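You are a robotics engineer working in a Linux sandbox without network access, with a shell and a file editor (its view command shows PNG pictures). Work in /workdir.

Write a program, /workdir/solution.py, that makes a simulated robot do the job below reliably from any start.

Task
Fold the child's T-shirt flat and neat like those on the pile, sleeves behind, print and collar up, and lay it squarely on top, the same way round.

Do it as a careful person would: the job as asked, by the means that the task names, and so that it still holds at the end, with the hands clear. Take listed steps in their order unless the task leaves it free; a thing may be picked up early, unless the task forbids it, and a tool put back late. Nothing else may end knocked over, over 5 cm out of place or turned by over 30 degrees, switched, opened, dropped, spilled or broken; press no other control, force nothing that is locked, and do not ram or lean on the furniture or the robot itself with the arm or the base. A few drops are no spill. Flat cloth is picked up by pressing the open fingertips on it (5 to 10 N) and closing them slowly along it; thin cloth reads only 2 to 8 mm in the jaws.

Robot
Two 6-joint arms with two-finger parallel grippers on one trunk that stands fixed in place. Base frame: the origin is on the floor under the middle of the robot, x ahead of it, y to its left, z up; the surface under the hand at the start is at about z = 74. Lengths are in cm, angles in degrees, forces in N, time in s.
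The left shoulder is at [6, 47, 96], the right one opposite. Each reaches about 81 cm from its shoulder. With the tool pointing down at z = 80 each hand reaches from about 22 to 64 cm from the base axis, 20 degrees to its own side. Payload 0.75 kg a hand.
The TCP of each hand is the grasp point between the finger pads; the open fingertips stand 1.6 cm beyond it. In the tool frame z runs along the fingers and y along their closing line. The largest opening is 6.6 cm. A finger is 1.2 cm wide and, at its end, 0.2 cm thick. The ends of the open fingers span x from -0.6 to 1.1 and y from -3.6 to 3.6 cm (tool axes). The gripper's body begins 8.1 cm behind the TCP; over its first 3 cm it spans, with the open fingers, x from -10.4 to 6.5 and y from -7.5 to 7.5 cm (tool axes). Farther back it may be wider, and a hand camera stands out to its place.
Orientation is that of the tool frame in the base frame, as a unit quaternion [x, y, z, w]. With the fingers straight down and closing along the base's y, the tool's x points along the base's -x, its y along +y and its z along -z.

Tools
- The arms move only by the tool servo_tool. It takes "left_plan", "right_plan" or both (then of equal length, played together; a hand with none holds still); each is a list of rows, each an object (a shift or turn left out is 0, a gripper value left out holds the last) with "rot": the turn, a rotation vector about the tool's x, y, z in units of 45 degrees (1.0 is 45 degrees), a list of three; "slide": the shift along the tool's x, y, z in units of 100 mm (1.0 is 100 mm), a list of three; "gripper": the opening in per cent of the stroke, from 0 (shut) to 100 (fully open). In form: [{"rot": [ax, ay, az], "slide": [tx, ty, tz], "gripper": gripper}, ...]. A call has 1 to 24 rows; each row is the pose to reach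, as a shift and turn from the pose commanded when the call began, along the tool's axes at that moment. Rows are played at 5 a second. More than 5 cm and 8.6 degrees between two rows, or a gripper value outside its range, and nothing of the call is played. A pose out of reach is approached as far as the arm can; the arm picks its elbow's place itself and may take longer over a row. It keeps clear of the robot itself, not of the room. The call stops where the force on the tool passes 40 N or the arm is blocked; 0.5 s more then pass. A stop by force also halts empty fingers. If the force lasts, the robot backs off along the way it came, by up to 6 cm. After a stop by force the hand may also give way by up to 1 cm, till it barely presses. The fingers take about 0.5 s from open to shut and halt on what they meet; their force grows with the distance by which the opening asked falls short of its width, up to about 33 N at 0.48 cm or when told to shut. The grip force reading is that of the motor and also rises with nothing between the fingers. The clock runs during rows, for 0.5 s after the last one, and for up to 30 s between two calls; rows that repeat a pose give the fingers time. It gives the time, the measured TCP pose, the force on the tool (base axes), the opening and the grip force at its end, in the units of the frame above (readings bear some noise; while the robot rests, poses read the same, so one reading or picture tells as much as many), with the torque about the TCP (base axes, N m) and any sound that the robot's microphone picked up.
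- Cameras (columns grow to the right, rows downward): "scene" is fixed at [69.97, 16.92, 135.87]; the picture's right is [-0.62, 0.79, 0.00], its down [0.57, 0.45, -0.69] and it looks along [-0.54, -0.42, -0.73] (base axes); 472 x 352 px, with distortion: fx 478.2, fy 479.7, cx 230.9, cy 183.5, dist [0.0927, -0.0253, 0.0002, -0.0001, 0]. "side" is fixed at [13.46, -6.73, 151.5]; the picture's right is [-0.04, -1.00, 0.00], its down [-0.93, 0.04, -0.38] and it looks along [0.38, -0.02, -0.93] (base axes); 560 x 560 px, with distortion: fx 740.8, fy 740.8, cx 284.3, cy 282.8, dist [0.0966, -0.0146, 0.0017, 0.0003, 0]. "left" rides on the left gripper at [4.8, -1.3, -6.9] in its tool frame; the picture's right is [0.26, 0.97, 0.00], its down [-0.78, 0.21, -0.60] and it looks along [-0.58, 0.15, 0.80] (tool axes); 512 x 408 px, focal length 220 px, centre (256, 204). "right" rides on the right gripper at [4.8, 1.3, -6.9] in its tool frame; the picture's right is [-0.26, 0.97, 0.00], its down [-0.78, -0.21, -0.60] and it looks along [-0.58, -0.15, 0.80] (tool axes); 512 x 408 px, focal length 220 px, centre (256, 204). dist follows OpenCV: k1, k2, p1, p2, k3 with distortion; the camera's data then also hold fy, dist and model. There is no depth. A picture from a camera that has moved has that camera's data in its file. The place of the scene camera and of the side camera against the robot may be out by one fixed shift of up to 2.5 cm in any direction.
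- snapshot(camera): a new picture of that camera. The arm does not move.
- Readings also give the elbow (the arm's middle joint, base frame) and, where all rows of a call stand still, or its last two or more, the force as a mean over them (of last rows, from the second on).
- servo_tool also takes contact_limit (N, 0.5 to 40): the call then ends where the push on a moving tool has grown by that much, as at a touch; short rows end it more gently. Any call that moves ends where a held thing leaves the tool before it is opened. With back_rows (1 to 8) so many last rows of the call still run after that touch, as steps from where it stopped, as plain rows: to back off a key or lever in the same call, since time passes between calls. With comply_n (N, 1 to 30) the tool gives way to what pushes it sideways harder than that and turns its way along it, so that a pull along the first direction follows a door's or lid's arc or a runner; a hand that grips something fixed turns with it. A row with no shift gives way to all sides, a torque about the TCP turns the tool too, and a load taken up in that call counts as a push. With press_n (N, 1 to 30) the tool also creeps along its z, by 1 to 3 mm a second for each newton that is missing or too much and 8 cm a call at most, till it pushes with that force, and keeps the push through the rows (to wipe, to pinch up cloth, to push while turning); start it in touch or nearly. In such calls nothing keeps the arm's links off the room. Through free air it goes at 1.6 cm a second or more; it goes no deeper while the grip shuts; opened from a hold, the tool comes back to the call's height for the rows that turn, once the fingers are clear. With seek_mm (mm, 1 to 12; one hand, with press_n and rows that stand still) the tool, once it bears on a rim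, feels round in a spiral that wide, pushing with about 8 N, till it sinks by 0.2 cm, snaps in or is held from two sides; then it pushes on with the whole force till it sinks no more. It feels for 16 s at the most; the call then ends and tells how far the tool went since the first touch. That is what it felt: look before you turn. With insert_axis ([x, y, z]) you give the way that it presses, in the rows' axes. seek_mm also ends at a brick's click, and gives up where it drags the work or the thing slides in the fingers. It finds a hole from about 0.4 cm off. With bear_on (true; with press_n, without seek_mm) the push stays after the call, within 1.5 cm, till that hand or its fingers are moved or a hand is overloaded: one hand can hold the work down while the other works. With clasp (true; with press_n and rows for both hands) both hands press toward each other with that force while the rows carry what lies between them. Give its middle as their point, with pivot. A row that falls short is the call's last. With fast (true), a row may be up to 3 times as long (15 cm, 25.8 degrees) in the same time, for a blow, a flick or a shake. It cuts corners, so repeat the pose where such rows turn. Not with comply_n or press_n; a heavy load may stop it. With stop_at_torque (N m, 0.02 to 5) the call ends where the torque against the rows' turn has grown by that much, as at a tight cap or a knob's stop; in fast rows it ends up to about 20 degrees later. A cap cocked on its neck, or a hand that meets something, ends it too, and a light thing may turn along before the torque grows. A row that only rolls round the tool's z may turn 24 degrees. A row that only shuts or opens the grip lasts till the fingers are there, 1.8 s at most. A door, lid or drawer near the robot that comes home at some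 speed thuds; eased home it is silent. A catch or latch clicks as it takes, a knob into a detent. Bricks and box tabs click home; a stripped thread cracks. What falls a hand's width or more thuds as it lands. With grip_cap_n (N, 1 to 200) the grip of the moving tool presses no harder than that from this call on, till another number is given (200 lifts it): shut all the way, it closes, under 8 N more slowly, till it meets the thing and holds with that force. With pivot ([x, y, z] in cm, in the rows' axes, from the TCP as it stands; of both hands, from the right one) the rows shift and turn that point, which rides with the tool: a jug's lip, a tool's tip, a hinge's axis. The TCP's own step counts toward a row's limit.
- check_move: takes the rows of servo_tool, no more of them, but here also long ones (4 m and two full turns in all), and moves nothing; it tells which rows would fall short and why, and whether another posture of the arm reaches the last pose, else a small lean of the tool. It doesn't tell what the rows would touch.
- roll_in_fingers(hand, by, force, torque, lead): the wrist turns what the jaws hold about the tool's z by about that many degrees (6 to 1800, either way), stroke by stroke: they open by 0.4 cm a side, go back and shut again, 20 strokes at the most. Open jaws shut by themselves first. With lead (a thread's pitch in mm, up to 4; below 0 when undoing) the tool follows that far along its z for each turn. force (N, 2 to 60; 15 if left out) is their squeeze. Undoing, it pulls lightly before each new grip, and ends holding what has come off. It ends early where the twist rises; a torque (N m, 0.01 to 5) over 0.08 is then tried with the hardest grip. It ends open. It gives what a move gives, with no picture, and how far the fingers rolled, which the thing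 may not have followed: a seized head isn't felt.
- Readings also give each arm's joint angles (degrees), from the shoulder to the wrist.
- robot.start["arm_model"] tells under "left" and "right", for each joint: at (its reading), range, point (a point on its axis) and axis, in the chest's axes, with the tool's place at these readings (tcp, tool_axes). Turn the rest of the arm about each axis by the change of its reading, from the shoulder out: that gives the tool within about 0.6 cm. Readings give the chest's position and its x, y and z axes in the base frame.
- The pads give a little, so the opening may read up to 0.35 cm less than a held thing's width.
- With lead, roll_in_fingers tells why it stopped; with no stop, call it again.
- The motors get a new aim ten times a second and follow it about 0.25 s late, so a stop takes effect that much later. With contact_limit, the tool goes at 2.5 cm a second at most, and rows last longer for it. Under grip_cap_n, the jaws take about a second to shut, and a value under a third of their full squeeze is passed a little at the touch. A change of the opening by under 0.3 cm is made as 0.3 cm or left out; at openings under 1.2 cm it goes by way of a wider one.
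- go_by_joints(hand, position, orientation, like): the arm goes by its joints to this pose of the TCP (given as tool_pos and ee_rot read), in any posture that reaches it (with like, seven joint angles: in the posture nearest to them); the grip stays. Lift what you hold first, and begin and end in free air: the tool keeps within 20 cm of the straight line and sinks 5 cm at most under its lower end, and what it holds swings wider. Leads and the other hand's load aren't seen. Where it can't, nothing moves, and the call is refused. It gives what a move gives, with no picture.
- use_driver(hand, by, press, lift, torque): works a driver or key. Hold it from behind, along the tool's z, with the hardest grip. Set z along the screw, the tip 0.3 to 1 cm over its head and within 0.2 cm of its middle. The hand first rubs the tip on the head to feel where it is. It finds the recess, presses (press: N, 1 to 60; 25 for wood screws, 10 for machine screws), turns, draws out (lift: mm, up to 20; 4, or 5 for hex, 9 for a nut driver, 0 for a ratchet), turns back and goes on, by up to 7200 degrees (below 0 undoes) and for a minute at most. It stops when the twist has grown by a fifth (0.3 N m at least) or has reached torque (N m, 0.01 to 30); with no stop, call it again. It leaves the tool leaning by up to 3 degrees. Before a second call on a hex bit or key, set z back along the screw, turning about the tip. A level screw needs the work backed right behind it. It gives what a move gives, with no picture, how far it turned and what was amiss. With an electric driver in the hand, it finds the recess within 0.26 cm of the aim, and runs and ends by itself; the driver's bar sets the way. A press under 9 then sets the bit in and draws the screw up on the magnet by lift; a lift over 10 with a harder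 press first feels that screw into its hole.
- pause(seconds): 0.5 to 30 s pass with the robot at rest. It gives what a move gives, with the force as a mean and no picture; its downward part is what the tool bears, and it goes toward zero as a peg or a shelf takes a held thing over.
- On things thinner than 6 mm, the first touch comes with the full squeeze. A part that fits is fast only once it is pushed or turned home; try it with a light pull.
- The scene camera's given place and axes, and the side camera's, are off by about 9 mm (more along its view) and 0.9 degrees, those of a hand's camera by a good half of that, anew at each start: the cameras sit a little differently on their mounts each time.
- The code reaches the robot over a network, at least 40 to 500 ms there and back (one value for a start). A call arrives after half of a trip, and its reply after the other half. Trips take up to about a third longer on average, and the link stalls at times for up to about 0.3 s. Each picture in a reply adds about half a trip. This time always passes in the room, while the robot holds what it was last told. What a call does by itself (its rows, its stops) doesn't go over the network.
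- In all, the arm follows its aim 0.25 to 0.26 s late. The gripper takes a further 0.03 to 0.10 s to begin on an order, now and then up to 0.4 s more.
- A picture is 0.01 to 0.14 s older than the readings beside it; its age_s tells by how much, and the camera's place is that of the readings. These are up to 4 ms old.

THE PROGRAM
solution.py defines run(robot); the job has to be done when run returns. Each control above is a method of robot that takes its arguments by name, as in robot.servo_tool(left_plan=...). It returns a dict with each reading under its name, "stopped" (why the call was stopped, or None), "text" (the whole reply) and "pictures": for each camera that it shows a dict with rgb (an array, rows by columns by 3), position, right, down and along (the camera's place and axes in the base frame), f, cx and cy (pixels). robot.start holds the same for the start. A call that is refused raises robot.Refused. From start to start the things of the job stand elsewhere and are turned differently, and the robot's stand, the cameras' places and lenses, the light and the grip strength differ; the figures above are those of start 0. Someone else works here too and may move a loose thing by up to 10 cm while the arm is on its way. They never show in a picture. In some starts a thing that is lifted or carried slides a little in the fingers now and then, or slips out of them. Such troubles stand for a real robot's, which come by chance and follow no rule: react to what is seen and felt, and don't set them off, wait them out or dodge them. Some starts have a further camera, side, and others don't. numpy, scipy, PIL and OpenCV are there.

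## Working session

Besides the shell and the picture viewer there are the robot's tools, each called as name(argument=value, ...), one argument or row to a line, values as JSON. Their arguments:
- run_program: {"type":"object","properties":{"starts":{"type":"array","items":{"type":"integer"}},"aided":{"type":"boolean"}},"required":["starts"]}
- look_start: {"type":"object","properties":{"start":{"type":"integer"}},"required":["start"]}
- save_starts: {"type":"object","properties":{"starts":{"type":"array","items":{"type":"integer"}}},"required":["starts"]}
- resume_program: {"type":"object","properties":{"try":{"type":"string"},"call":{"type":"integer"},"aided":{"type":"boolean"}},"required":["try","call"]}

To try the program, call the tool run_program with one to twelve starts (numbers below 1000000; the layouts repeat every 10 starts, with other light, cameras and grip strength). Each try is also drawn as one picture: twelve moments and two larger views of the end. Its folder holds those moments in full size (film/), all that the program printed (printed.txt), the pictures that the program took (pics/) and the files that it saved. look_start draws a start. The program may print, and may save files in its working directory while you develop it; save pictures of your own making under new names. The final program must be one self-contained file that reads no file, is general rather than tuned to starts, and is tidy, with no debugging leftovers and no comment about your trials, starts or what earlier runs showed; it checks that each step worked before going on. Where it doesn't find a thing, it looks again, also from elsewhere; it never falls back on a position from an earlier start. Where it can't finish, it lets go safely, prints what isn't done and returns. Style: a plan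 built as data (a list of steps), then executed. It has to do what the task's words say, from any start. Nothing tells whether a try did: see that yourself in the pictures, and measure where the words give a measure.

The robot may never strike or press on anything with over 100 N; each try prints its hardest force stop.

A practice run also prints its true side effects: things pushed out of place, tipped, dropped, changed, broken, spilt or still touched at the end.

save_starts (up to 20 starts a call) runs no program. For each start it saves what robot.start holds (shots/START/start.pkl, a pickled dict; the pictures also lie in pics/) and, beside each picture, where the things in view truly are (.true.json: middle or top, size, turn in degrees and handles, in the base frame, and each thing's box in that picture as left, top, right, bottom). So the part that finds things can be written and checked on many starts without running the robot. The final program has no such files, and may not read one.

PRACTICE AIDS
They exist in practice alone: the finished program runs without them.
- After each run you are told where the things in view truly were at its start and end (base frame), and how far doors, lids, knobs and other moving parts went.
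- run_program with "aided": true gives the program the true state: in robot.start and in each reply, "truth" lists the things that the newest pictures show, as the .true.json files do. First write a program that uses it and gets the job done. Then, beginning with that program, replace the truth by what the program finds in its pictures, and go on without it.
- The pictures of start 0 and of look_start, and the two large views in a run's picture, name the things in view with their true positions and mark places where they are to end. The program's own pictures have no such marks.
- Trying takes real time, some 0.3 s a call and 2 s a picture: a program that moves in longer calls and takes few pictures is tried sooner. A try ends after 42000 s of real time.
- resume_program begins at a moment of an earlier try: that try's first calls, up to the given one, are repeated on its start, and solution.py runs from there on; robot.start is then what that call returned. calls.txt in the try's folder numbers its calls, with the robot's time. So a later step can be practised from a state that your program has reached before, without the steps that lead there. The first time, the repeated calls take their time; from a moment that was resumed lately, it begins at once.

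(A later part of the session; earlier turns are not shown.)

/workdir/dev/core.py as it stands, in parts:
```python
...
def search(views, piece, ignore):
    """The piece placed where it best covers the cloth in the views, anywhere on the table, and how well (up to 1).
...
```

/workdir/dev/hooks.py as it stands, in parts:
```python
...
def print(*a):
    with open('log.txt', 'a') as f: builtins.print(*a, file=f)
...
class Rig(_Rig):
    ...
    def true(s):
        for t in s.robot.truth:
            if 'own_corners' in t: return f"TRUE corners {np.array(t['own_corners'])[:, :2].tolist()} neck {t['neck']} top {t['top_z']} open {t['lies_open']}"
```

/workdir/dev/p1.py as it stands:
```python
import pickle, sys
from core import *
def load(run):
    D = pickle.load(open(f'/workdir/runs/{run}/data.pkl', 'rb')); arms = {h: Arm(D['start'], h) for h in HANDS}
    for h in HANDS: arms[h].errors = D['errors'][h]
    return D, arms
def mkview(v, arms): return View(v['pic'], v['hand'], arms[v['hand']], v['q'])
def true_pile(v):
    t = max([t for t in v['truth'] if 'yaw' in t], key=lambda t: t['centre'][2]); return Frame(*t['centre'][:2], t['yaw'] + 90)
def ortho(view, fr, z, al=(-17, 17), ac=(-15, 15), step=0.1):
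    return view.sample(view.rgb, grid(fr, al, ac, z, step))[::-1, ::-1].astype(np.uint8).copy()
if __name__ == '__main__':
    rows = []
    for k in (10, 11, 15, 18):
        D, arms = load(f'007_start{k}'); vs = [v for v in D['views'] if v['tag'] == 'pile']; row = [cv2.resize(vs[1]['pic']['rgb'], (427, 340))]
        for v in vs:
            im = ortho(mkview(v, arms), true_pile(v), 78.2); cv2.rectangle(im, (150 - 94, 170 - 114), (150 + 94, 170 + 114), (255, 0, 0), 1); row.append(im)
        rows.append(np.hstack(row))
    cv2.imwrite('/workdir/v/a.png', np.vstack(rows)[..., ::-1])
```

View /tmp/a.png

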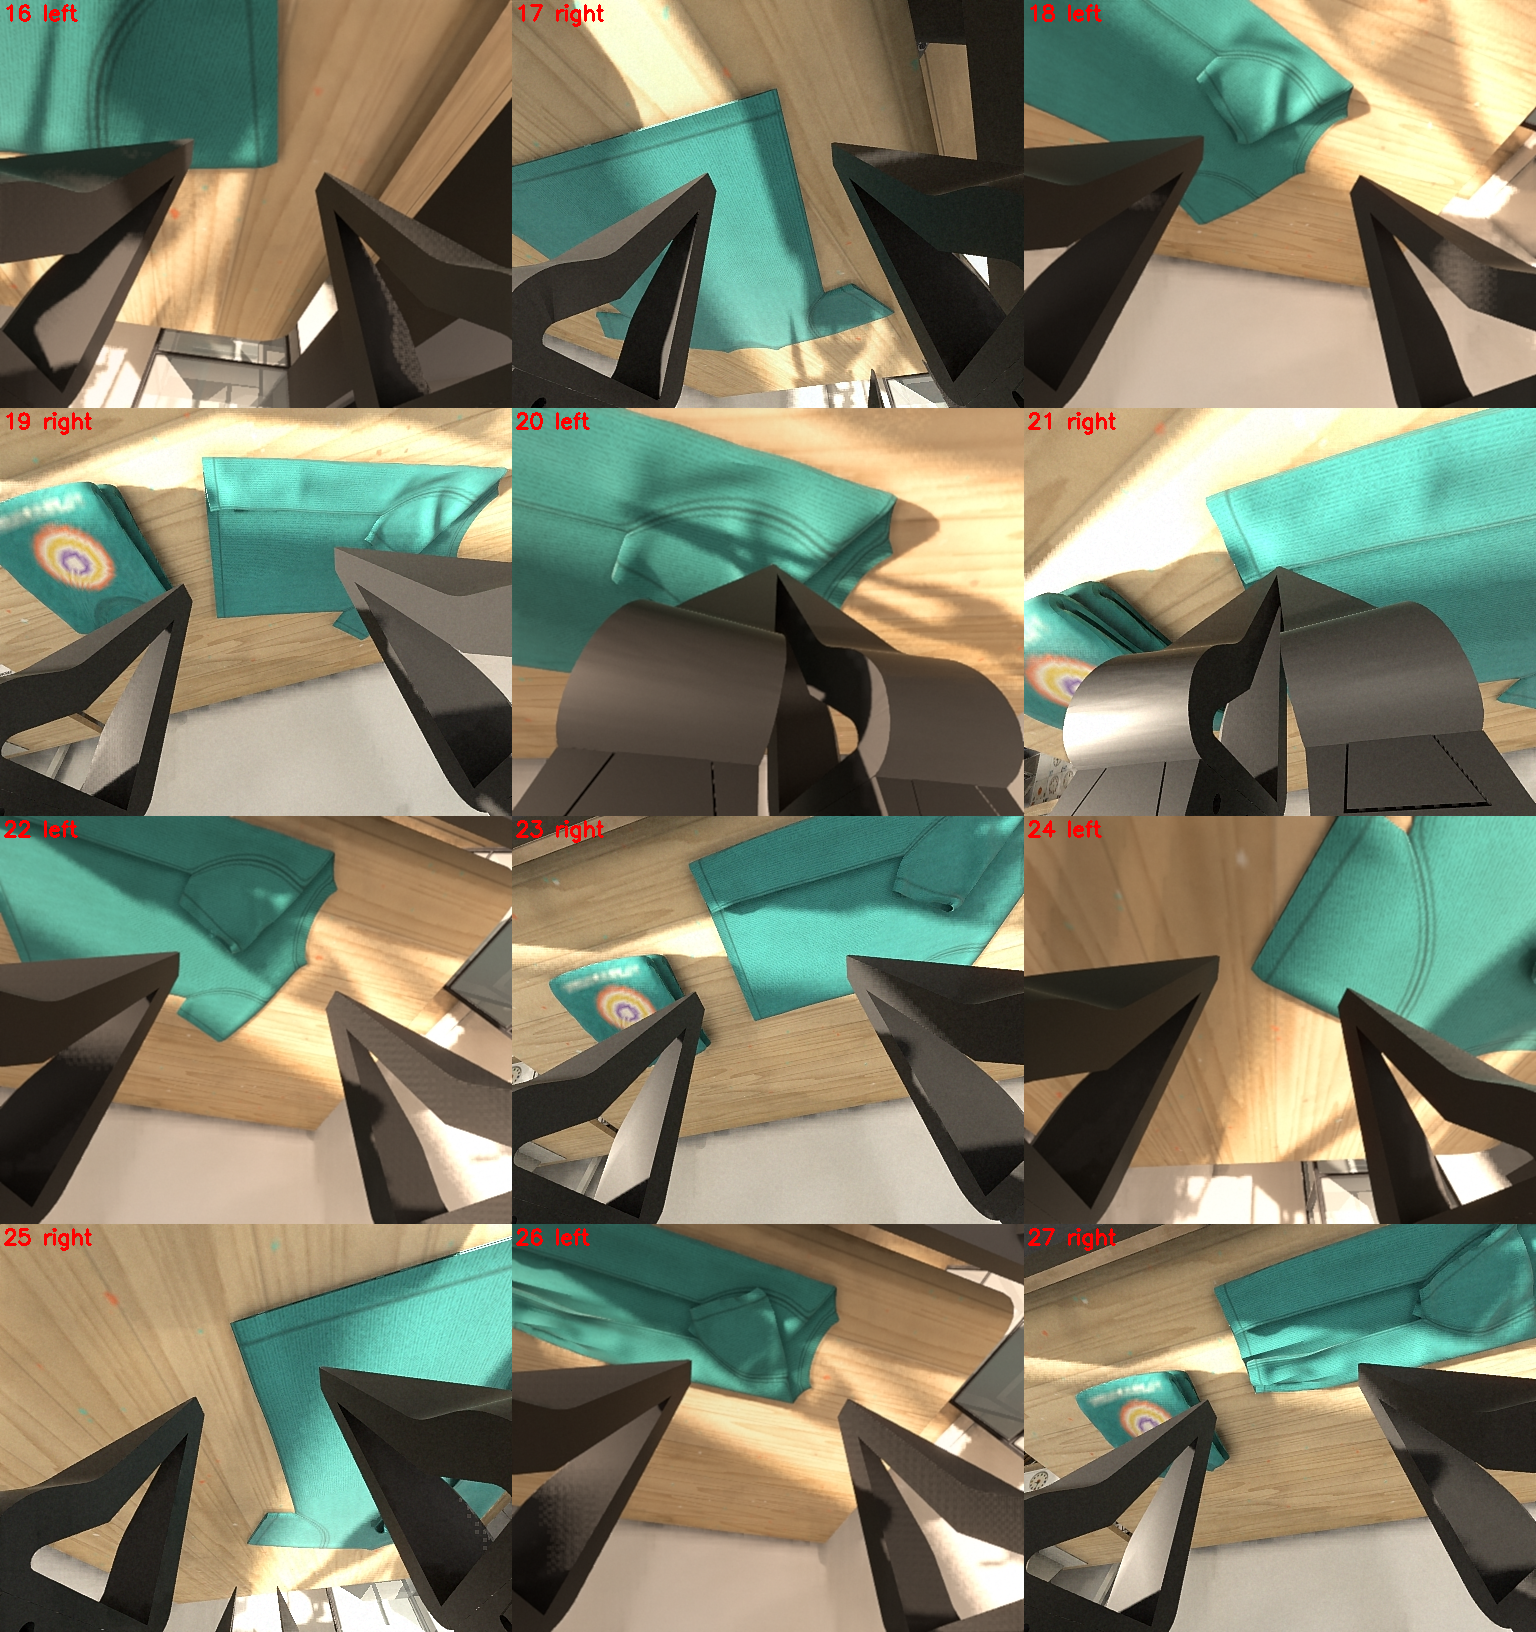

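```bash
cd /workdir/dev; cat hooks.py tail.py; ls ../runs | cut -c1-3 | uniq -c | tr '\n' ' '; ls ../runs/014_* | head -20
```

```text
import builtins, pickle, time
np.set_printoptions(precision=2, suppress=True, linewidth=200)
def print(*a):
    with open('log.txt', 'a') as f: builtins.print(*a, file=f)
DATA = dict(views=[], calls=[], marks=[])
class DevRobot:
    def __init__(s, r): s.r = r; s.start = r.start; s.Refused = r.Refused; s.n = 0; s.truth = r.start.get('truth', [])
    def __getattr__(s, k):
        def f(**kw):
            s.n += 1; out = getattr(s.r, k)(**kw)
            if 'truth' in out and k == 'snapshot': s.truth = out['truth']
            return out
        return f
_Rig = Rig
class Rig(_Rig):
    def __init__(s, robot):
        DATA['start'] = robot.start; s.tag = ''; super().__init__(DevRobot(robot))
    def play(s, paths, **kw):
        t = time.time(); ok = super().play(paths, **kw); L = s.reply
        out = f"[{s.robot.n}] {s.tag} t={L.get('time_s')} real={time.time()-t:.0f}" + (f" STOP={L['stopped']}" if L['stopped'] else "") + (" press" if kw else "")
        for h in paths:
            p, R = s.pose(h); g = paths[h][-1]
            out += f" | {h[0]} p={np.round(p,1)} e={np.round(p-g[0],1)} re={np.round(rotvec_of(R@g[1].T),1)} F={L[h+'_force']} w={L[h+'_grip_width']} g={L[h+'_grasp_force']}"
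            DATA['calls'].append(dict(n=s.robot.n, hand=h, q=s.angles(h), order=s.order[h], F=L[h + '_force'], M=L[h + '_torque'], press=bool(kw)))
        print(' '.join(out.split()))
        if L['stopped'] or any(np.linalg.norm(s.pose(h)[0] - paths[h][-1][0]) > 3 for h in paths): print('TEXT', L.get('text', '')[:400].replace('\n', ' / '))
        return ok
    def view(s, hand):
        pic = s.robot.snapshot(camera=hand)["pictures"][hand]
        DATA['views'].append(dict(n=s.robot.n, tag=s.tag, hand=hand, pic=pic, q=s.angles(hand), errors=s.arms[hand].errors.copy(), truth=s.robot.truth))
        return View(pic, hand, s.arms[hand], s.angles(hand))
    def peek(s, *cams):
        for c in cams:
            if c in s.robot.start['pictures']: s.robot.snapshot(camera=c)
    def save(s):
        DATA['errors'] = {h: s.arms[h].errors for h in HANDS}; pickle.dump(DATA, open('data.pkl', 'wb'))
    def true(s):
        for t in s.robot.truth:
            if 'own_corners' in t: return f"TRUE corners {np.array(t['own_corners'])[:, :2].tolist()} neck {t['neck']} top {t['top_z']} open {t['lies_open']}"


# ---- dev instrumentation
Frame.__repr__ = lambda s: f"({s.centre[0]:.1f}, {s.centre[1]:.1f}) h {s.heading:.1f}"
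def wrap_method(cls, name, before=None, after=None):
    f = getattr(cls, name)
    def g(s, *a, **k):
        if before: before(s, *a, **k)
        r = f(s, *a, **k)
        if after: after(s, r, *a, **k)
        return r
    setattr(cls, name, g)
def wrap_function(name, after):
    f = globals()[name]
    def g(*a, **k):
        r = f(*a, **k); after(r, *a, **k); return r
    globals()[name] = g
J = {'step': ''}
def sub(rig, what): rig.tag = J['step'] + ' ' + what
def _fit(r, views, piece, *a, **k):
    print("FIT", J['rig'].tag, "guess", piece.frame, "->", r.frame, np.array(r.sizes), J['rig'].true())
    DATA['marks'].append(dict(n=J['rig'].robot.n, tag=J['rig'].tag, frame=(*r.frame.centre[:2], r.frame.heading), sizes=r.sizes))
wrap_function('fit', _fit)
wrap_function('search', lambda r, *a, **k: print("SEARCH", r[0].frame, round(r[1], 2)))
wrap_function('compare', lambda r, *a, **k: print("COMPARE", J['rig'].tag, r[0], r[1], round(r[2], 2)))
wrap_function('calibrate', lambda r, *a: print("CAL", r[1], np.array(r[2]), r[0], J['rig'].true()))
wrap_method(Job, 'measure_laid', after=lambda s, r: print("SHORT", r.tolist() and np.round(r, 1).tolist()))
wrap_method(Job, 'stroke', before=lambda s, c, l: print("STROKE", c, l))
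def _pressed(s, r, paths, force):
    if force >= 6:
        print("PINCH", s.tag, r, {h: s.width(h) for h in paths}); t = s.tag; s.tag += 'ed'
        for h in paths: s.view(h)
        s.tag = t
wrap_method(Hands, 'press', after=_pressed)
wrap_method(Hands, 'pinch', before=lambda s, *a, **k: sub(s, 'pinch'))
wrap_method(Hands, 'slide', before=lambda s, *a, **k: sub(s, 'slide'))
wrap_method(Hands, 'carry', before=lambda s, *a, **k: sub(s, 'carry'))
def _release(s, ways, *a, **k):
    sub(s, 'release')
    for h in ways: s.view(h)
    print("RELEASE", s.tag, s.true())
wrap_method(Hands, 'release', before=_release)
wrap_method(Job, 'look', before=lambda s, *a, **k: sub(s.hands, 'look'))
wrap_method(Job, '__init__', after=lambda s, *a: J.update(job=s, rig=s.hands))
def piles(rig): return [(t['centre'], t['yaw'] + 90) for t in rig.robot.truth if 'yaw' in t]
def laid(job, tag, stances):
    rig = job.hands; J['step'] = tag
    for yaw, ht, lean in stances: job.look(job.pile.frame, {"right": (0, 0, job.pile.frame.heading + yaw, ht, lean)}, 79)
    print("LAID", tag, job.pile.frame, piles(rig), rig.true()); rig.save()
PILES = {0: (41.8, -45.9), 1: (45.2, -32.6), 2: (43.3, -32.3), 3: (41.5, -40.5), 4: (48.2, -34.6), 5: (51.1, -56.3), 6: (38.8, -52.4), 7: (43.7, -50.4), 8: (42.3, -28.5), 9: (39.6, -35.3)}
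def layout(job):
    c = job.pile.frame.centre[:2]; p = piles(job.hands)
    if p: c = max(p, key=lambda t: t[0][2])[0][:2]
    return min(PILES, key=lambda k: np.linalg.norm(np.subtract(PILES[k], c)))
TAGS = "survey turned near dragged far strip half pile dock check tow smooth final".split()
def _step(tag, action):
    def g(job, **arguments):
        J['step'] = job.hands.tag = tag
        if tag != 'survey':
            if 'layout' not in J: J['layout'] = layout(job); print("LAYOUT", J['layout'], VAR.get(J['layout']))
            arguments = dict(arguments, **VAR.get(J['layout'], {}).get(tag, {}))
        try: action(job, **arguments)
        finally:
            if tag == 'final': extra(job)
            job.hands.save()
    return g
PLAN = [s._replace(action=_step(t, s.action)) for t, s in zip(TAGS, PLAN)]
      1 002       3 003       9 004       6 005       8 006      10 007      12 008      12 009      12 010      12 011      12 012      12 013      12 014      12 015       1 017       1 018      12 019      12 024      12 026 ../runs/014_start50:
calls.txt
data.pkl
film
film.png
log.txt
pics
printed.txt
solution.py

../runs/014_start52:
calls.txt
data.pkl
film
film.png
log.txt
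pics
printed.txt
solution.py
```

```bash
cd /workdir/runs; grep -E "far (pinch|carry|release)" 014_start50/log.txt | cut -c1-330; python3 - <<'E'
import glob, re, numpy as np
for f in sorted(glob.glob('01[234]_*/log.txt')):
    L = open(f).read().split('\n'); out = f[:-8].ljust(14)
    for tag in ('near', 'far'):
        p = [l for l in L if f'] {tag} pinch' in l and 'press' in l]; c = [l for l in L if f'] {tag} carry' in l]
        if not p or not c: continue
        for h in 'lr':
            g = lambda l: (re.search(h + r' p=\[([^\]]*)\] e=\[([^\]]*)\] re=\[([^\]]*)\] F=\[([^\]]*)\]', l))
            m, n = g(p[-1]), g(c[-1]); out += f" | {tag} {h} z {float(m[1].split()[2]) - 74:5.1f} F {float(m[4].split(',')[2]):5.1f} lay {float(n[1].split()[2]) - 74:4.1f}"
    print(out)
E
```

```text
[54] far pinch t=81.6 real=7 | l p=[57. 22.7 81. ] e=[ 0.3 0.1 -0. ] re=[-0.7 0. -0.3] F=[-18.0, 8.5, 1.0] w=5.4 g=0.0 | r p=[47.8 -8.1 81.5] e=[-0.5 -0.6 0.4] re=[-0.5 0.3 -0.4] F=[-15.9, -14.5, 1.3] w=5.4 g=0.0
COMPARE far pinch 0 0 0.3
FIT far pinch guess (32.5, 13.2) h 89.4 -> (32.1, 13.0) h 90.5 [] TRUE corners [[48.8, -9.1], [27.9, -7.5], [38.1, 25.4], [57.7, 25.3]] neck [32.7, 34.6, 74.2] top 76.2 open 0.8
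[57] far pinch t=83.1 real=3 | l p=[57.3 22.6 76.5] e=[0.5 0. 0.4] re=[-0.6 0. 0.2] F=[-3.3, 2.0, 4.0] w=5.4 g=0.1 | r p=[47.9 -8. 76.9] e=[-0.5 -0.6 0.8] re=[-0.2 -0.1 0.2] F=[-7.6, -5.2, 3.4] w=5.4 g=0.0
[58] far pinch t=84.1 real=9 | l p=[56.7 22.4 74.5] e=[ 0. -0.2 0.1] re=[-0.6 -0.3 0.2] F=[2.1, -0.5, 4.0] w=5.4 g=0.0 | r p=[48.3 -7.7 74.2] e=[-0. -0.2 -0.2] re=[-0.4 0.1 0.1] F=[-16.1, -14.0, 4.1] w=5.4 g=0.1
[59] far pinch t=87.4 real=92 press | l p=[54.4 23. 73.9] e=[ 0.8 -0.4 -0.5] re=[-1.3 -1.6 0.2] F=[11.8, -4.8, 10.1] w=0.25 g=25.7 | r p=[46.7 -7.5 74.1] e=[ 1.5 -0. -0.2] re=[ 1.2 -1.6 -0.6] F=[15.7, 10.2, 9.7] w=0.48 g=4.9
PINCH far pinch True {'left': 0.25, 'right': 0.48}
[62] far carry t=91.7 real=107 | l p=[32.4 23.3 77. ] e=[ 0.7 -0.5 1. ] re=[-0.7 -0.4 -0.4] F=[1.5, -1.0, 4.6] w=0.22 g=25.9 | r p=[38.6 -7.8 76.1] e=[-0.2 -0.5 0.6] re=[ 0.1 -0.1 0.1] F=[4.0, 4.7, 1.2] w=0.48 g=4.8
[63] far carry t=92.8 real=30 | l p=[31.6 23.8 75.9] e=[-0.1 0.1 -0.1] re=[-0.6 -0.4 -0.2] F=[2.1, -1.3, 4.8] w=0.22 g=25.8 | r p=[38.5 -7.7 75.5] e=[-0.3 -0.3 0. ] re=[-0.2 0. 0.2] F=[-9.0, -11.6, 3.9] w=0.48 g=5.0
RELEASE far release TRUE corners [[38.5, -8.5], [29.0, -7.6], [39.3, 25.0], [32.1, 26.6]] neck [34.0, 34.1, 74.2] top 77.2 open 0.53
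[66] far release t=95.7 real=67 | l p=[26.7 23.1 82.5] e=[-0.6 0.5 -0.9] re=[0. 0.4 0. ] F=[1.0, -0.5, -7.4] w=3.02 g=0.1 | r p=[34.8 -7.8 82.1] e=[-0.5 -0.5 -1.4] re=[-1.3 0.8 0.1] F=[1.2, 0.3, -6.6] w=3.02 g=0.1
012_start30    | near l z   0.1 F   7.5 lay  1.6 | near r z   0.0 F  11.1 lay  1.6 | far l z   0.0 F   9.7 lay  1.9 | far r z   0.2 F   9.6 lay  1.7
012_start32    | near l z   0.2 F   8.3 lay  1.7 | near r z   0.3 F   9.1 lay  1.4 | far l z   0.1 F   9.6 lay  1.9 | far r z   0.4 F  10.1 lay  1.6
012_start33    | near l z   0.4 F   9.8 lay  1.4 | near r z   0.3 F   9.4 lay  1.6 | far l z   0.4 F  10.5 lay  2.1 | far r z   0.4 F   9.6 lay  1.6
012_start34    | near l z   0.2 F   7.7 lay  1.4 | near r z   0.1 F   9.1 lay  1.5 | far l z   0.1 F   9.0 lay  2.0 | far r z   0.3 F  10.6 lay  1.6
012_start36    | near l z   0.3 F   8.8 lay  1.6 | near r z   0.5 F  10.1 lay  1.4 | far l z   0.4 F   8.9 lay  1.8 | far r z   0.6 F   8.6 lay  1.4
012_start37    | near l z   0.4 F  10.5 lay  1.7 | near r z   0.1 F  10.0 lay  1.4 | far l z   0.5 F   8.4 lay  1.9 | far r z   0.2 F   8.2 lay  1.6
012_start38    | near l z  -0.1 F   7.6 lay  1.7 | near r z   0.5 F   9.2 lay  1.5 | far l z  -0.4 F  10.2 lay  2.0 | far r z   0.5 F   9.4 lay  1.9
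012_start39    | near l z   0.4 F   6.2 lay  1.5 | near r z  -0.1 F  10.0 lay  1.4 | far l z   0.5 F   9.6 lay  1.9 | far r z   0.1 F   9.9 lay  1.8
012_start40    | near l z   0.1 F  11.3 lay  1.5 | near r z   0.1 F  10.0 lay  1.5 | far l z   0.1 F   9.9 lay  1.9 | far r z   0.1 F   9.4 lay  1.7
012_start41    | near l z   0.6 F   9.1 lay  1.4 | near r z   0.3 F   9.5 lay  1.4 | far l z   0.8 F   9.7 lay  1.9 | far r z   0.4 F   9.3 lay  1.8
012_start45    | near l z   0.2 F   8.7 lay  1.4 | near r z   0.7 F   8.8 lay  1.4 | far l z   0.2 F  10.1 lay  1.9 | far r z   0.8 F  11.0 lay  1.9
012_start51    | near l z  -0.2 F   5.9 lay  1.5 | near r z   0.3 F  10.6 lay  1.5 | far l z  -0.5 F   9.6 lay  2.0 | far r z   0.3 F   8.5 lay  1.4
013_start42    | near l z   0.3 F  10.2 lay  1.4 | near r z   0.4 F   8.3 lay  1.5 | far l z   0.4 F  10.5 lay  2.0 | far r z   0.3 F   9.9 lay  1.7
013_start43    | near l z   0.3 F   7.8 lay  1.6 | near r z   0.6 F   8.1 lay  1.4 | far l z   0.4 F   9.3 lay  2.0 | far r z   0.7 F   9.3 lay  1.7
013_start44    | near l z   0.3 F   8.8 lay  1.5 | near r z   0.3 F   9.3 lay  1.4 | far l z   0.1 F   9.8 lay  2.0 | far r z   0.4 F  10.5 lay  1.8
013_start46    | near l z   0.3 F  11.6 lay  1.6 | near r z   0.5 F   9.8 lay  1.5 | far l z   0.5 F  10.7 lay  2.0 | far r z   0.5 F   9.9 lay  1.5
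013_start47    | near l z   0.2 F  11.5 lay  1.6 | near r z   0.4 F   8.7 lay  1.5 | far l z   0.2 F  10.0 lay  2.0 | far r z   0.7 F   9.7 lay  1.8
013_start48    | near l z   0.3 F  12.2 lay  1.5 | near r z   0.3 F   9.5 lay  1.4 | far l z   0.5 F   9.7 lay  2.0 | far r z   0.4 F   9.9 lay  1.6
013_start49    | near l z   0.2 F   7.0 lay  1.5 | near r z  -0.1 F   9.4 lay  1.4 | far l z   0.3 F   9.3 lay  1.9 | far r z   0.0 F  10.2 lay  1.6
013_start50   
013_start53    | near l z  -0.1 F   7.3 lay  1.5 | near r z   0.5 F   9.1 lay  1.4 | far l z  -0.2 F   9.9 lay  2.0 | far r z   0.6 F   9.0 lay  1.7
013_start55    | near l z   0.4 F  10.7 lay  1.3 | near r z   0.3 F   8.4 lay  1.5 | far l z   0.4 F   9.1 lay  2.0 | far r z   0.3 F   9.4 lay  1.6
013_start60    | near l z   0.4 F   8.2 lay  1.5 | near r z   0.2 F   9.8 lay  1.4 | far l z   0.5 F   8.8 lay  1.9 | far r z   0.4 F   9.2 lay  1.5
013_start61    | near l z   0.4 F   8.6 lay  1.5 | near r z   0.6 F   8.6 lay  1.5 | far l z   0.4 F  10.1 lay  1.9 | far r z   0.7 F   9.1 lay  1.7
014_start50    | near l z   0.0 F   8.1 lay  1.6 | near r z   0.0 F   8.9 lay  1.4 | far l z  -0.1 F  10.1 lay  1.9 | far r z   0.1 F   9.7 lay  1.5
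014_start52    | near l z  -0.1 F   6.4 lay  1.5 | near r z   0.3 F   8.2 lay  1.5 | far l z  -0.3 F   8.3 lay  2.0 | far r z   0.4 F   8.8 lay  1.7
014_start54    | near l z   0.3 F   7.3 lay  1.4 | near r z   0.4 F   9.0 lay  1.5 | far l z   0.4 F   8.8 lay  1.9 | far r z   0.6 F   9.8 lay  1.7
014_start56    | near l z   0.3 F   8.0 lay  1.6 | near r z   0.1 F   8.8 lay  1.4 | far l z   0.3 F  10.0 lay  2.0 | far r z   0.2 F   9.6 lay  1.7
014_start57    | near l z   0.4 F  10.0 lay  1.5 | near r z   0.2 F   9.7 lay  1.4 | far l z   0.5 F   9.8 lay  2.0 | far r z   0.3 F   9.7 lay  1.7
014_start58    | near l z   0.2 F   8.4 lay  1.5 | near r z   0.6 F  10.2 lay  1.5 | far l z   0.2 F  10.2 lay  2.0 | far r z   0.7 F   9.3 lay  1.6
014_start59    | near l z   0.3 F   8.0 lay  1.6 | near r z   0.5 F   9.2 lay  1.5 | far l z   0.3 F  11.1 lay  1.9 | far r z   0.6 F  10.8 lay  1.8
014_start62    | near l z   0.5 F   7.6 lay  1.4 | near r z   0.2 F   9.3 lay  1.5 | far l z   0.8 F   9.9 lay  2.0 | far r z   0.3 F   8.9 lay  1.7
014_start63    | near l z   0.4 F   6.4 lay  1.4 | near r z   0.3 F  10.3 lay  1.5 | far l z   0.5 F   9.5 lay  2.0 | far r z   0.3 F   9.0 lay  1.7
014_start65    | near l z   0.2 F   8.5 lay  1.5 | near r z   0.7 F   8.2 lay  1.4 | far l z   0.2 F   9.9 lay  1.9 | far r z   0.7 F  10.9 lay  1.7
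014_start68    | near l z   0.3 F   8.4 lay  1.5 | near r z   0.1 F   9.8 lay  1.4 | far l z   0.4 F   9.9 lay  2.0 | far r z   0.2 F   9.1 lay  1.7
014_start71    | near l z   0.4 F   7.9 lay  1.4 | near r z   0.3 F   9.4 lay  1.6 | far l z   0.5 F   9.6 lay  2.1 | far r z   0.3 F  10.6 lay  1.9
```

```bash
cd /workdir/shots; python3 -c "
import json
for k in (500,502,509):
    for c in ('side','right','scene'):
        try: print(k, c, json.load(open(f'{k}/pics/000_{c}.true.json')))
        except Exception as e: print(e)
" | cut -c1-1200 | head -12; cd ../dev; cat laid.py | head -40
```

```text
500 side {'time_s': 0.0, 'things': [{'name': 'teal class t-shirt', 'centre': [42.6, -0.9, 74.2], 'corners': [[19.0, 15.1, 74.2], [20.0, -18.2, 74.2], [54.8, -25.7, 74.3], [53.3, 24.7, 74.3]], 'top_z': 75.0, 'own_corners': [[20.0, -18.2, 74.2], [19.0, 15.1, 74.2], [53.3, 24.7, 74.3], [54.8, -25.7, 74.3]], 'lies_open': 1.0, 'neck': [62.9, -0.3, 74.2], 'box': [135, 193, 434, 502]}, {'name': 'folded class t-shirt', 'centre': [41.9, -45.9, 77.1], 'size': [18.9, 22.9, 2.1], 'yaw': -74.0, 'tilt': 0, 'foot_top_z': [76.1, 78.2], 'box': [518, 400, 572, 559]}, {'name': 'folded class t-shirt', 'centre': [42.8, -44.7, 75.0], 'size': [18.9, 22.9, 2.1], 'yaw': -77.0, 'tilt': 0, 'foot_top_z': [73.8, 76.2], 'box': [514, 399, 547, 423]}]}
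500 right {'time_s': 0.0, 'things': [{'name': 'teal class t-shirt', 'centre': [42.6, -0.9, 74.2], 'corners': [[19.0, 15.1, 74.2], [20.0, -18.2, 74.2], [54.8, -25.7, 74.3], [53.3, 24.7, 74.3]], 'top_z': 75.0, 'own_corners': [[20.0, -18.2, 74.2], [19.0, 15.1, 74.2], [53.3, 24.7, 74.3], [54.8, -25.7, 74.3]], 'lies_open': 1.0, 'neck': [62.9, -0.3, 74.2], 'box': [228, 0, 512, 232]}, {'name': 'folded class t-shirt', 'centre': [41.9, -45.9, 77.1], 'size': [18.9, 22.9, 2.1], 'yaw': -74.0, 'tilt': 0, 'foot_top_z': [76.1, 78.2], 'box': [0, 85, 161, 246]}, {'name': 'folded class t-shirt', 'centre': [42.8, -44.7, 75.0], 'size': [18.9, 22.9, 2.1], 'yaw': -77.0, 'tilt': 0, 'foot_top_z': [73.8, 76.2], 'box': [37, 85, 169, 205]}]}
500 scene {'time_s': 0.0, 'things': [{'name': 'teal class t-shirt', 'centre': [42.6, -0.9, 74.2], 'corners': [[19.0, 15.1, 74.2], [20.0, -18.2, 74.2], [54.8, -25.7, 74.3], [53.3, 24.7, 74.3]], 'top_z': 75.0, 'own_corners': [[20.0, -18.2, 74.2], [19.0, 15.1, 74.2], [53.3, 24.7, 74.3], [54.8, -25.7, 74.3]], 'lies_open': 1.0, 'neck': [62.9, -0.3, 74.2], 'box': [79, 226, 457, 371]}, {'name': 'folded class t-shirt', 'centre': [41.9, -45.9, 77.1], 'size': [18.9, 22.9, 2.1], 'yaw': -74.0, 'tilt': 0, 'foot_top_z': [76.1, 78.2]}, {'name': 'folded class t-shirt', 'centre': [42.8, -44.7, 75.0], 'size': [18.9, 22.9, 2.1], 'yaw': -77.0, 'tilt': 0, 'foot_top_z': [73.8, 76.2]}]}
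502 side {'time_s': 0.0, 'things': [{'name': 'teal class t-shirt', 'centre': [48.4, 10.6, 74.2], 'corners': [[24.3, 25.8, 74.2], [26.3, -7.4, 74.2], [61.3, -14.0, 74.3], [58.4, 36.4, 74.3]], 'top_z': 74.8, 'own_corners': [[26.3, -7.4, 74.2], [24.3, 25.8, 74.2], [58.4, 36.4, 74.3], [61.3, -14.0, 74.3]], 'lies_open': 1.0, 'neck': [68.7, 11.7, 74.2], 'box': [218, 157, 532, 485]}, {'name': 'folded class t-shirt', 'centre': [43.3, -32.3, 77.1], 'size': [18.9, 22.9, 2.1], 'yaw': -106.0, 'tilt': 0, 'foot_top_z': [76.1, 78.2], 'box': [194, 485, 362, 568]}, {'name': 'folded class t-shirt', 'centre': [44.3, -32.2, 75.0], 'size': [18.9, 22.9, 2.1], 'yaw': -109.0, 'tilt': 0, 'foot_top_z': [73.8, 76.2], 'box': [252, 480, 367, 568]}]}
502 right {'time_s': 0.0, 'things': [{'name': 'teal class t-shirt', 'centre': [48.4, 10.6, 74.2], 'corners': [[24.3, 25.8, 74.2], [26.3, -7.4, 74.2], [61.3, -14.0, 74.3], [58.4, 36.4, 74.3]], 'top_z': 74.8, 'own_corners': [[26.3, -7.4, 74.2], [24.3, 25.8, 74.2], [58.4, 36.4, 74.3], [61.3, -14.0, 74.3]], 'lies_open': 1.0, 'neck': [68.7, 11.7, 74.2], 'box': [234, 0, 512, 248]}, {'name': 'folded class t-shirt', 'centre': [43.3, -32.3, 77.1], 'size': [18.9, 22.9, 2.1], 'yaw': -106.0, 'tilt': 0, 'foot_top_z': [76.1, 78.2], 'box': [47, 121, 177, 229]}, {'name': 'folded class t-shirt', 'centre': [44.3, -32.2, 75.0], 'size': [18.9, 22.9, 2.1], 'yaw': -109.0, 'tilt': 0, 'foot_top_z': [73.8, 76.2], 'box': [70, 120, 194, 228]}]}
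502 scene {'time_s': 0.0, 'things': [{'name': 'teal class t-shirt', 'centre': [48.4, 10.6, 74.2], 'corners': [[24.3, 25.8, 74.2], [26.3, -7.4, 74.2], [61.3, -14.0, 74.3], [58.4, 36.4, 74.3]], 'top_z': 74.8, 'own_corners': [[26.3, -7.4, 74.2], [24.3, 25.8, 74.2], [58.4, 36.4, 74.3], [61.3, -14.0, 74.3]], 'lies_open': 1.0, 'neck': [68.7, 11.7, 74.2], 'box': [57, 163, 337, 369]}, {'name': 'folded class t-shirt', 'centre': [43.3, -32.3, 77.1], 'size': [18.9, 22.9, 2.1], 'yaw': -106.0, 'tilt': 0, 'foot_top_z': [76.1, 78.2], 'box': [296, 122, 416, 200]}, {'name': 'folded class t-shirt', 'centre': [44.3, -32.2, 75.0], 'size': [18.9, 22.9, 2.1], 'yaw': -109.0, 'tilt': 0, 'foot_top_z': [73.8, 76.2], 'box': [294, 148, 408, 207]}]}
509 side {'time_s': 0.0, 'things': [{'name': 'teal class t-shirt', 'centre': [43.3, 3.6, 74.2], 'corners': [[19.9, 19.9, 74.2], [20.5, -13.4, 74.2], [55.2, -21.4, 74.3], [54.4, 29.0, 74.3]], 'top_z': 74.8, 'own_corners': [[20.5, -13.4, 74.2], [19.9, 19.9, 74.2], [54.4, 29.0, 74.3], [55.2, -21.4, 74.3]], 'lies_open': 1.0, 'neck': [63.6, 4.0, 74.2], 'box': [80, 87, 496, 481]}, {'name': 'folded class t-shirt', 'centre': [39.6, -35.3, 77.1], 'size': [18.9, 22.9, 2.1], 'yaw': -72.0, 'tilt': 0, 'foot_top_z': [76.1, 78.2]}, {'name': 'folded class t-shirt', 'centre': [40.5, -34.2, 75.0], 'size': [18.9, 22.9, 2.1], 'yaw': -75.0, 'tilt': 0, 'foot_top_z': [73.8, 76.2], 'box': [558, 225, 569, 252]}]}
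509 right {'time_s': 0.0, 'things': [{'name': 'teal class t-shirt', 'centre': [43.3, 3.6, 74.2], 'corners': [[19.9, 19.9, 74.2], [20.5, -13.4, 74.2], [55.2, -21.4, 74.3], [54.4, 29.0, 74.3]], 'top_z': 74.8, 'own_corners': [[20.5, -13.4, 74.2], [19.9, 19.9, 74.2], [54.4, 29.0, 74.3], [55.2, -21.4, 74.3]], 'lies_open': 1.0, 'neck': [63.6, 4.0, 74.2], 'box': [205, 0, 486, 248]}, {'name': 'folded class t-shirt', 'centre': [39.6, -35.3, 77.1], 'size': [18.9, 22.9, 2.1], 'yaw': -72.0, 'tilt': 0, 'foot_top_z': [76.1, 78.2], 'box': [81, 147, 209, 252]}, {'name': 'folded class t-shirt', 'centre': [40.5, -34.2, 75.0], 'size': [18.9, 22.9, 2.1], 'yaw': -75.0, 'tilt': 0, 'foot_top_z': [73.8, 76.2], 'box': [134, 144, 215, 227]}]}
509 scene {'time_s': 0.0, 'things': [{'name': 'teal class t-shirt', 'centre': [43.3, 3.6, 74.2], 'corners': [[19.9, 19.9, 74.2], [20.5, -13.4, 74.2], [55.2, -21.4, 74.3], [54.4, 29.0, 74.3]], 'top_z': 74.8, 'own_corners': [[20.5, -13.4, 74.2], [19.9, 19.9, 74.2], [54.4, 29.0, 74.3], [55.2, -21.4, 74.3]], 'lies_open': 1.0, 'neck': [63.6, 4.0, 74.2], 'box': [26, 178, 358, 370]}, {'name': 'folded class t-shirt', 'centre': [39.6, -35.3, 77.1], 'size': [18.9, 22.9, 2.1], 'yaw': -72.0, 'tilt': 0, 'foot_top_z': [76.1, 78.2], 'box': [-19, 167, 66, 288]}, {'name': 'folded class t-shirt', 'centre': [40.5, -34.2, 75.0], 'size': [18.9, 22.9, 2.1], 'yaw': -75.0, 'tilt': 0, 'foot_top_z': [73.8, 76.2], 'box': [-19, 181, 75, 299]}]}
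"""usage: laid.py out cols tag index runs... -> top view of the laid shirt in the pile's true frame"""
import sys
from p1 import *
out, cols, tag, idx = sys.argv[1], int(sys.argv[2]), sys.argv[3], int(sys.argv[4]); ims = []
for run in sys.argv[5:]:
    D, arms = load(run); vs = [v for v in D['views'] if v['tag'].startswith(tag) and v['hand'] == 'right']
    if not vs: continue
    v = vs[idx]; im = ortho(mkview(v, arms), true_pile(v), 80.0); cv2.rectangle(im, (150 - 94, 170 - 114), (150 + 94, 170 + 114), (255, 0, 0), 1)
    cv2.putText(im, run[4:], (3, 14), 0, 0.5, (255, 0, 0), 1); ims.append(im)
ims += [np.zeros_like(ims[0])] * (-len(ims) % cols)
cv2.imwrite(out, np.vstack([np.hstack(ims[i:i + cols]) for i in range(0, len(ims), cols)])[..., ::-1])
```

```bash
cd /workdir/dev; python3 cl.py /tmp/b.png $(ls ../runs | grep -E '^(015|019|024|026)_') 2>&1 | tee /tmp/all.txt | awk '{print}' | cut -c1-150; python3 - <<'E'
import re, numpy as np
R = []
for l in open('/tmp/all.txt'):
    if 'start131' in l: continue
    R.append([float(x) for x in re.findall(r'-?\d+\.\d+', l)])
R = np.array(R); n = 'cal mx my turn L W a0 a1 c0 c1'.split()
for i, k in enumerate(n): print(k, R[:, i].mean().round(2), R[:, i].std().round(2), R[:, i].min(), R[:, i].max())
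w = R[:, 9] - R[:, 8]; l = R[:, 7] - R[:, 6]; print('ext', w.mean(), w.std(), w.min(), w.max(), l.mean(), l.std(), l.min(), l.max())
E
```

```text
start100 cal 0.97 middle [ 1.0 -0.5] turn -0.1 size [ 22.5  19.2] outline along [-10.4  11.7] across [-10.2   9.5]
start101 cal 0.94 middle [-0.3 -0.6] turn -0.0 size [ 22.5  19.5] outline along [-11.8  10.3] across [-10.5   9.8]
start102 cal 0.96 middle [-0.7 -0.7] turn -0.3 size [ 22.4  19.6] outline along [-12.1   9.9] across [-10.8   9.6]
start103 cal 0.98 middle [-0.4 -0.4] turn -0.5 size [ 22.3  19.0] outline along [-11.9  10.2] across [-10.6   9.5]
start104 cal 0.99 middle [-0.2  0.1] turn 1.7 size [ 22.3  18.9] outline along [-11.7  10.5] across [-9.5  9.9]
start105 cal 0.95 middle [-0.5  0.4] turn 1.8 size [ 22.7  19.2] outline along [-12.3  10.3] across [-9.8 10.5]
start106 cal 0.95 middle [-0.1  0.6] turn 1.1 size [ 22.6  18.5] outline along [-11.9  10.4] across [-8.9 10.2]
start107 cal 0.99 middle [ 0.5 -0.2] turn -1.8 size [ 22.5  19.2] outline along [-11.0  11.2] across [-10.0  10.5]
start108 cal 0.68 middle [-0.8 -0.3] turn 1.0 size [ 22.5  18.4] outline along [-12.4   9.8] across [-9.6  9.8]
start109 cal 0.91 middle [ 0.0 -0.7] turn -2.9 size [ 22.2  19.5] outline along [-11.3  10.6] across [-11.4   9.6]
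start112 cal 0.96 middle [-1.0 -0.6] turn -1.1 size [ 22.5  19.4] outline along [-12.6   9.9] across [-10.8   9.6]
start115 cal 0.99 middle [ 0.1  0.4] turn -2.4 size [ 22.9  20.1] outline along [-11.6  10.9] across [-10.1  10.9]
start120 cal 0.95 middle [ 1.2  0.2] turn -1.2 size [ 23.2  19.9] outline along [-10.6  12.2] across [-10.1  11.3]
start121 cal 0.97 middle [-0.7 -0.4] turn 1.5 size [ 22.6  18.1] outline along [-12.3   9.9] across [-9.7  9.1]
start122 cal 0.96 middle [ 0.2  0.1] turn 0.6 size [ 22.6  18.9] outline along [-11.4  10.9] across [-9.5 10.0]
start125 cal 0.95 middle [-0.9  0.1] turn 1.0 size [ 22.3  18.7] outline along [-12.4   9.8] across [-9.4 10.1]
start128 cal 0.69 middle [ 0.8  0.5] turn -0.1 size [ 22.7  18.9] outline along [-10.8  11.3] across [-9.0 10.5]
start129 cal 0.76 middle [ 0.1 -0.1] turn 1.2 size [ 22.7  19.3] outline along [-11.4  11.2] across [-10.0  10.0]
start131 cal 0.97 middle [-1.9  0.7] turn 1.3 size [ 22.4  21.9] outline along [-12.6   8.9] across [-4.4 15.6]
start132 cal 0.95 middle [-0.1 -0.4] turn -2.3 size [ 22.1  18.7] outline along [-11.5  10.6] across [-10.2   9.3]
start138 cal 0.73 middle [ 0.0  0.2] turn -1.7 size [ 22.6  18.8] outline along [-11.5  10.5] across [-9.9 10.5]
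start141 cal 0.97 middle [-0.0  0.1] turn 1.2 size [ 22.4  18.1] outline along [-11.6  10.7] across [-9.2  9.6]
start142 cal 0.97 middle [-0.6 -0.6] turn -3.2 size [ 22.5  18.9] outline along [-12.3  10.3] across [-10.5   9.3]
start148 cal 0.73 middle [-0.1 -0.2] turn 1.2 size [ 22.4  19.1] outline along [-11.8  10.6] across [-9.8 10.0]
start400 cal 0.94 middle [ 0.6 -0.3] turn -1.3 size [ 22.7  19.6] outline along [-10.9  11.2] across [-10.5  10.1]
start401 cal 0.99 middle [ 0.3  0.3] turn -1.5 size [ 22.4  19.3] outline along [-11.1  10.8] across [-9.6 10.7]
start402 cal 0.95 middle [ 0.4 -0.2] turn 0.4 size [ 22.7  19.6] outline along [-11.1  11.3] across [-10.4   9.9]
start403 cal 1.0 middle [-0.6 -0.5] turn -0.4 size [ 22.4  20.0] outline along [-12.0  10.0] across [-10.7  10.0]
start404 cal 0.98 middle [ 0.0  0.4] turn -0.3 size [ 22.4  18.7] outline along [-11.4  10.5] across [-9.2 10.2]
start405 cal 0.96 middle [-0.3  0.5] turn -1.8 size [ 22.2  20.0] outline along [-11.6  10.0] across [-10.0  11.0]
start406 cal 0.95 middle [ 0.1 -0.7] turn -0.3 size [ 22.3  20.5] outline along [-11.2  10.9] across [-11.2  10.0]
start407 cal 0.95 middle [-0.1  0.6] turn 0.7 size [ 22.3  18.6] outline along [-11.6  10.7] across [-9.0 10.4]
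start408 cal 0.96 middle [ 0.1 -0.3] turn -0.3 size [ 22.7  18.8] outline along [-11.5  10.9] across [-10.0   9.7]
start409 cal 0.98 middle [-0.6 -0.3] turn -1.3 size [ 22.1  19.3] outline along [-11.9   9.8] across [-10.3   9.9]
start418 cal 0.95 middle [-0.6  0.2] turn 0.5 size [ 22.4  19.0] outline along [-12.1   9.9] across [-9.4 10.3]
start419 cal 0.92 middle [-0.1 -0.9] turn -0.5 size [ 22.3  19.5] outline along [-11.4  10.5] across [-10.9  10.3]
start500 cal 0.96 middle [ 0.2 -0.7] turn 2.2 size [ 22.6  18.7] outline along [-11.4  10.8] across [-10.4   9.7]
start501 cal 0.96 middle [ 0.4 -0.1] turn 0.1 size [ 22.5  20.0] outline along [-11.2  11.2] across [-10.4  10.3]
start502 cal 0.96 middle [-0.6 -0.2] turn 0.3 size [ 22.5  18.4] outline along [-12.3  10.1] across [-9.6  9.3]
start503 cal 0.99 middle [-0.1 -0.6] turn -0.9 size [ 22.6  19.8] outline along [-11.7  10.6] across [-11.0   9.7]
start504 cal 0.97 middle [-0.3  0.2] turn 4.2 size [ 22.4  18.6] outline along [-12.2  10.7] across [-9.2 10.4]
start505 cal 0.95 middle [-0.5 -0.2] turn -1.3 size [ 22.5  19.9] outline along [-12.0  10.1] across [-10.6  10.7]
start506 cal 0.94 middle [-0.7 -0.2] turn 0.4 size [ 22.7  19.2] outline along [-12.3  10.2] across [-9.9 10.5]
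start507 cal 0.98 middle [ 0.5 -0.2] turn 5.1 size [ 22.0  19.0] outline along [-11.2  11.1] across [-9.6 10.3]
start508 cal 0.9 middle [-0.5 -0.2] turn -1.9 size [ 22.2  18.3] outline along [-12.0  10.1] across [-9.6  9.6]
start509 cal 0.95 middle [ 0.3  0.4] turn -1.5 size [ 22.6  19.3] outline along [-11.3  10.7] across [-9.8 10.7]
start516 cal 0.87 middle [-0.0  0.1] turn 2.5 size [ 22.6  18.5] outline along [-11.6  10.7] across [-9.5 10.0]
start519 cal 0.99 middle [-0.7 -0.2] turn -2.4 size [ 22.3  19.9] outline along [-12.3   9.8] across [-10.8  10.2]
cal 0.93 0.08 0.68 1.0
mx -0.11 0.49 -1.0 1.2
my -0.13 0.39 -0.9 0.6
turn -0.1 1.69 -3.2 5.1
L 22.48 0.22 22.0 23.2
W 19.16 0.57 18.1 20.5
a0 -11.66 0.51 -12.6 -10.4
a1 10.56 0.54 9.8 12.2
c0 -10.02 0.61 -11.4 -8.9
c1 10.06 0.48 9.1 11.3
ext 20.087234042553188 0.6890070009453774 18.799999999999997 21.4 22.21702127659574 0.2579123625989045 21.6 22.9
```

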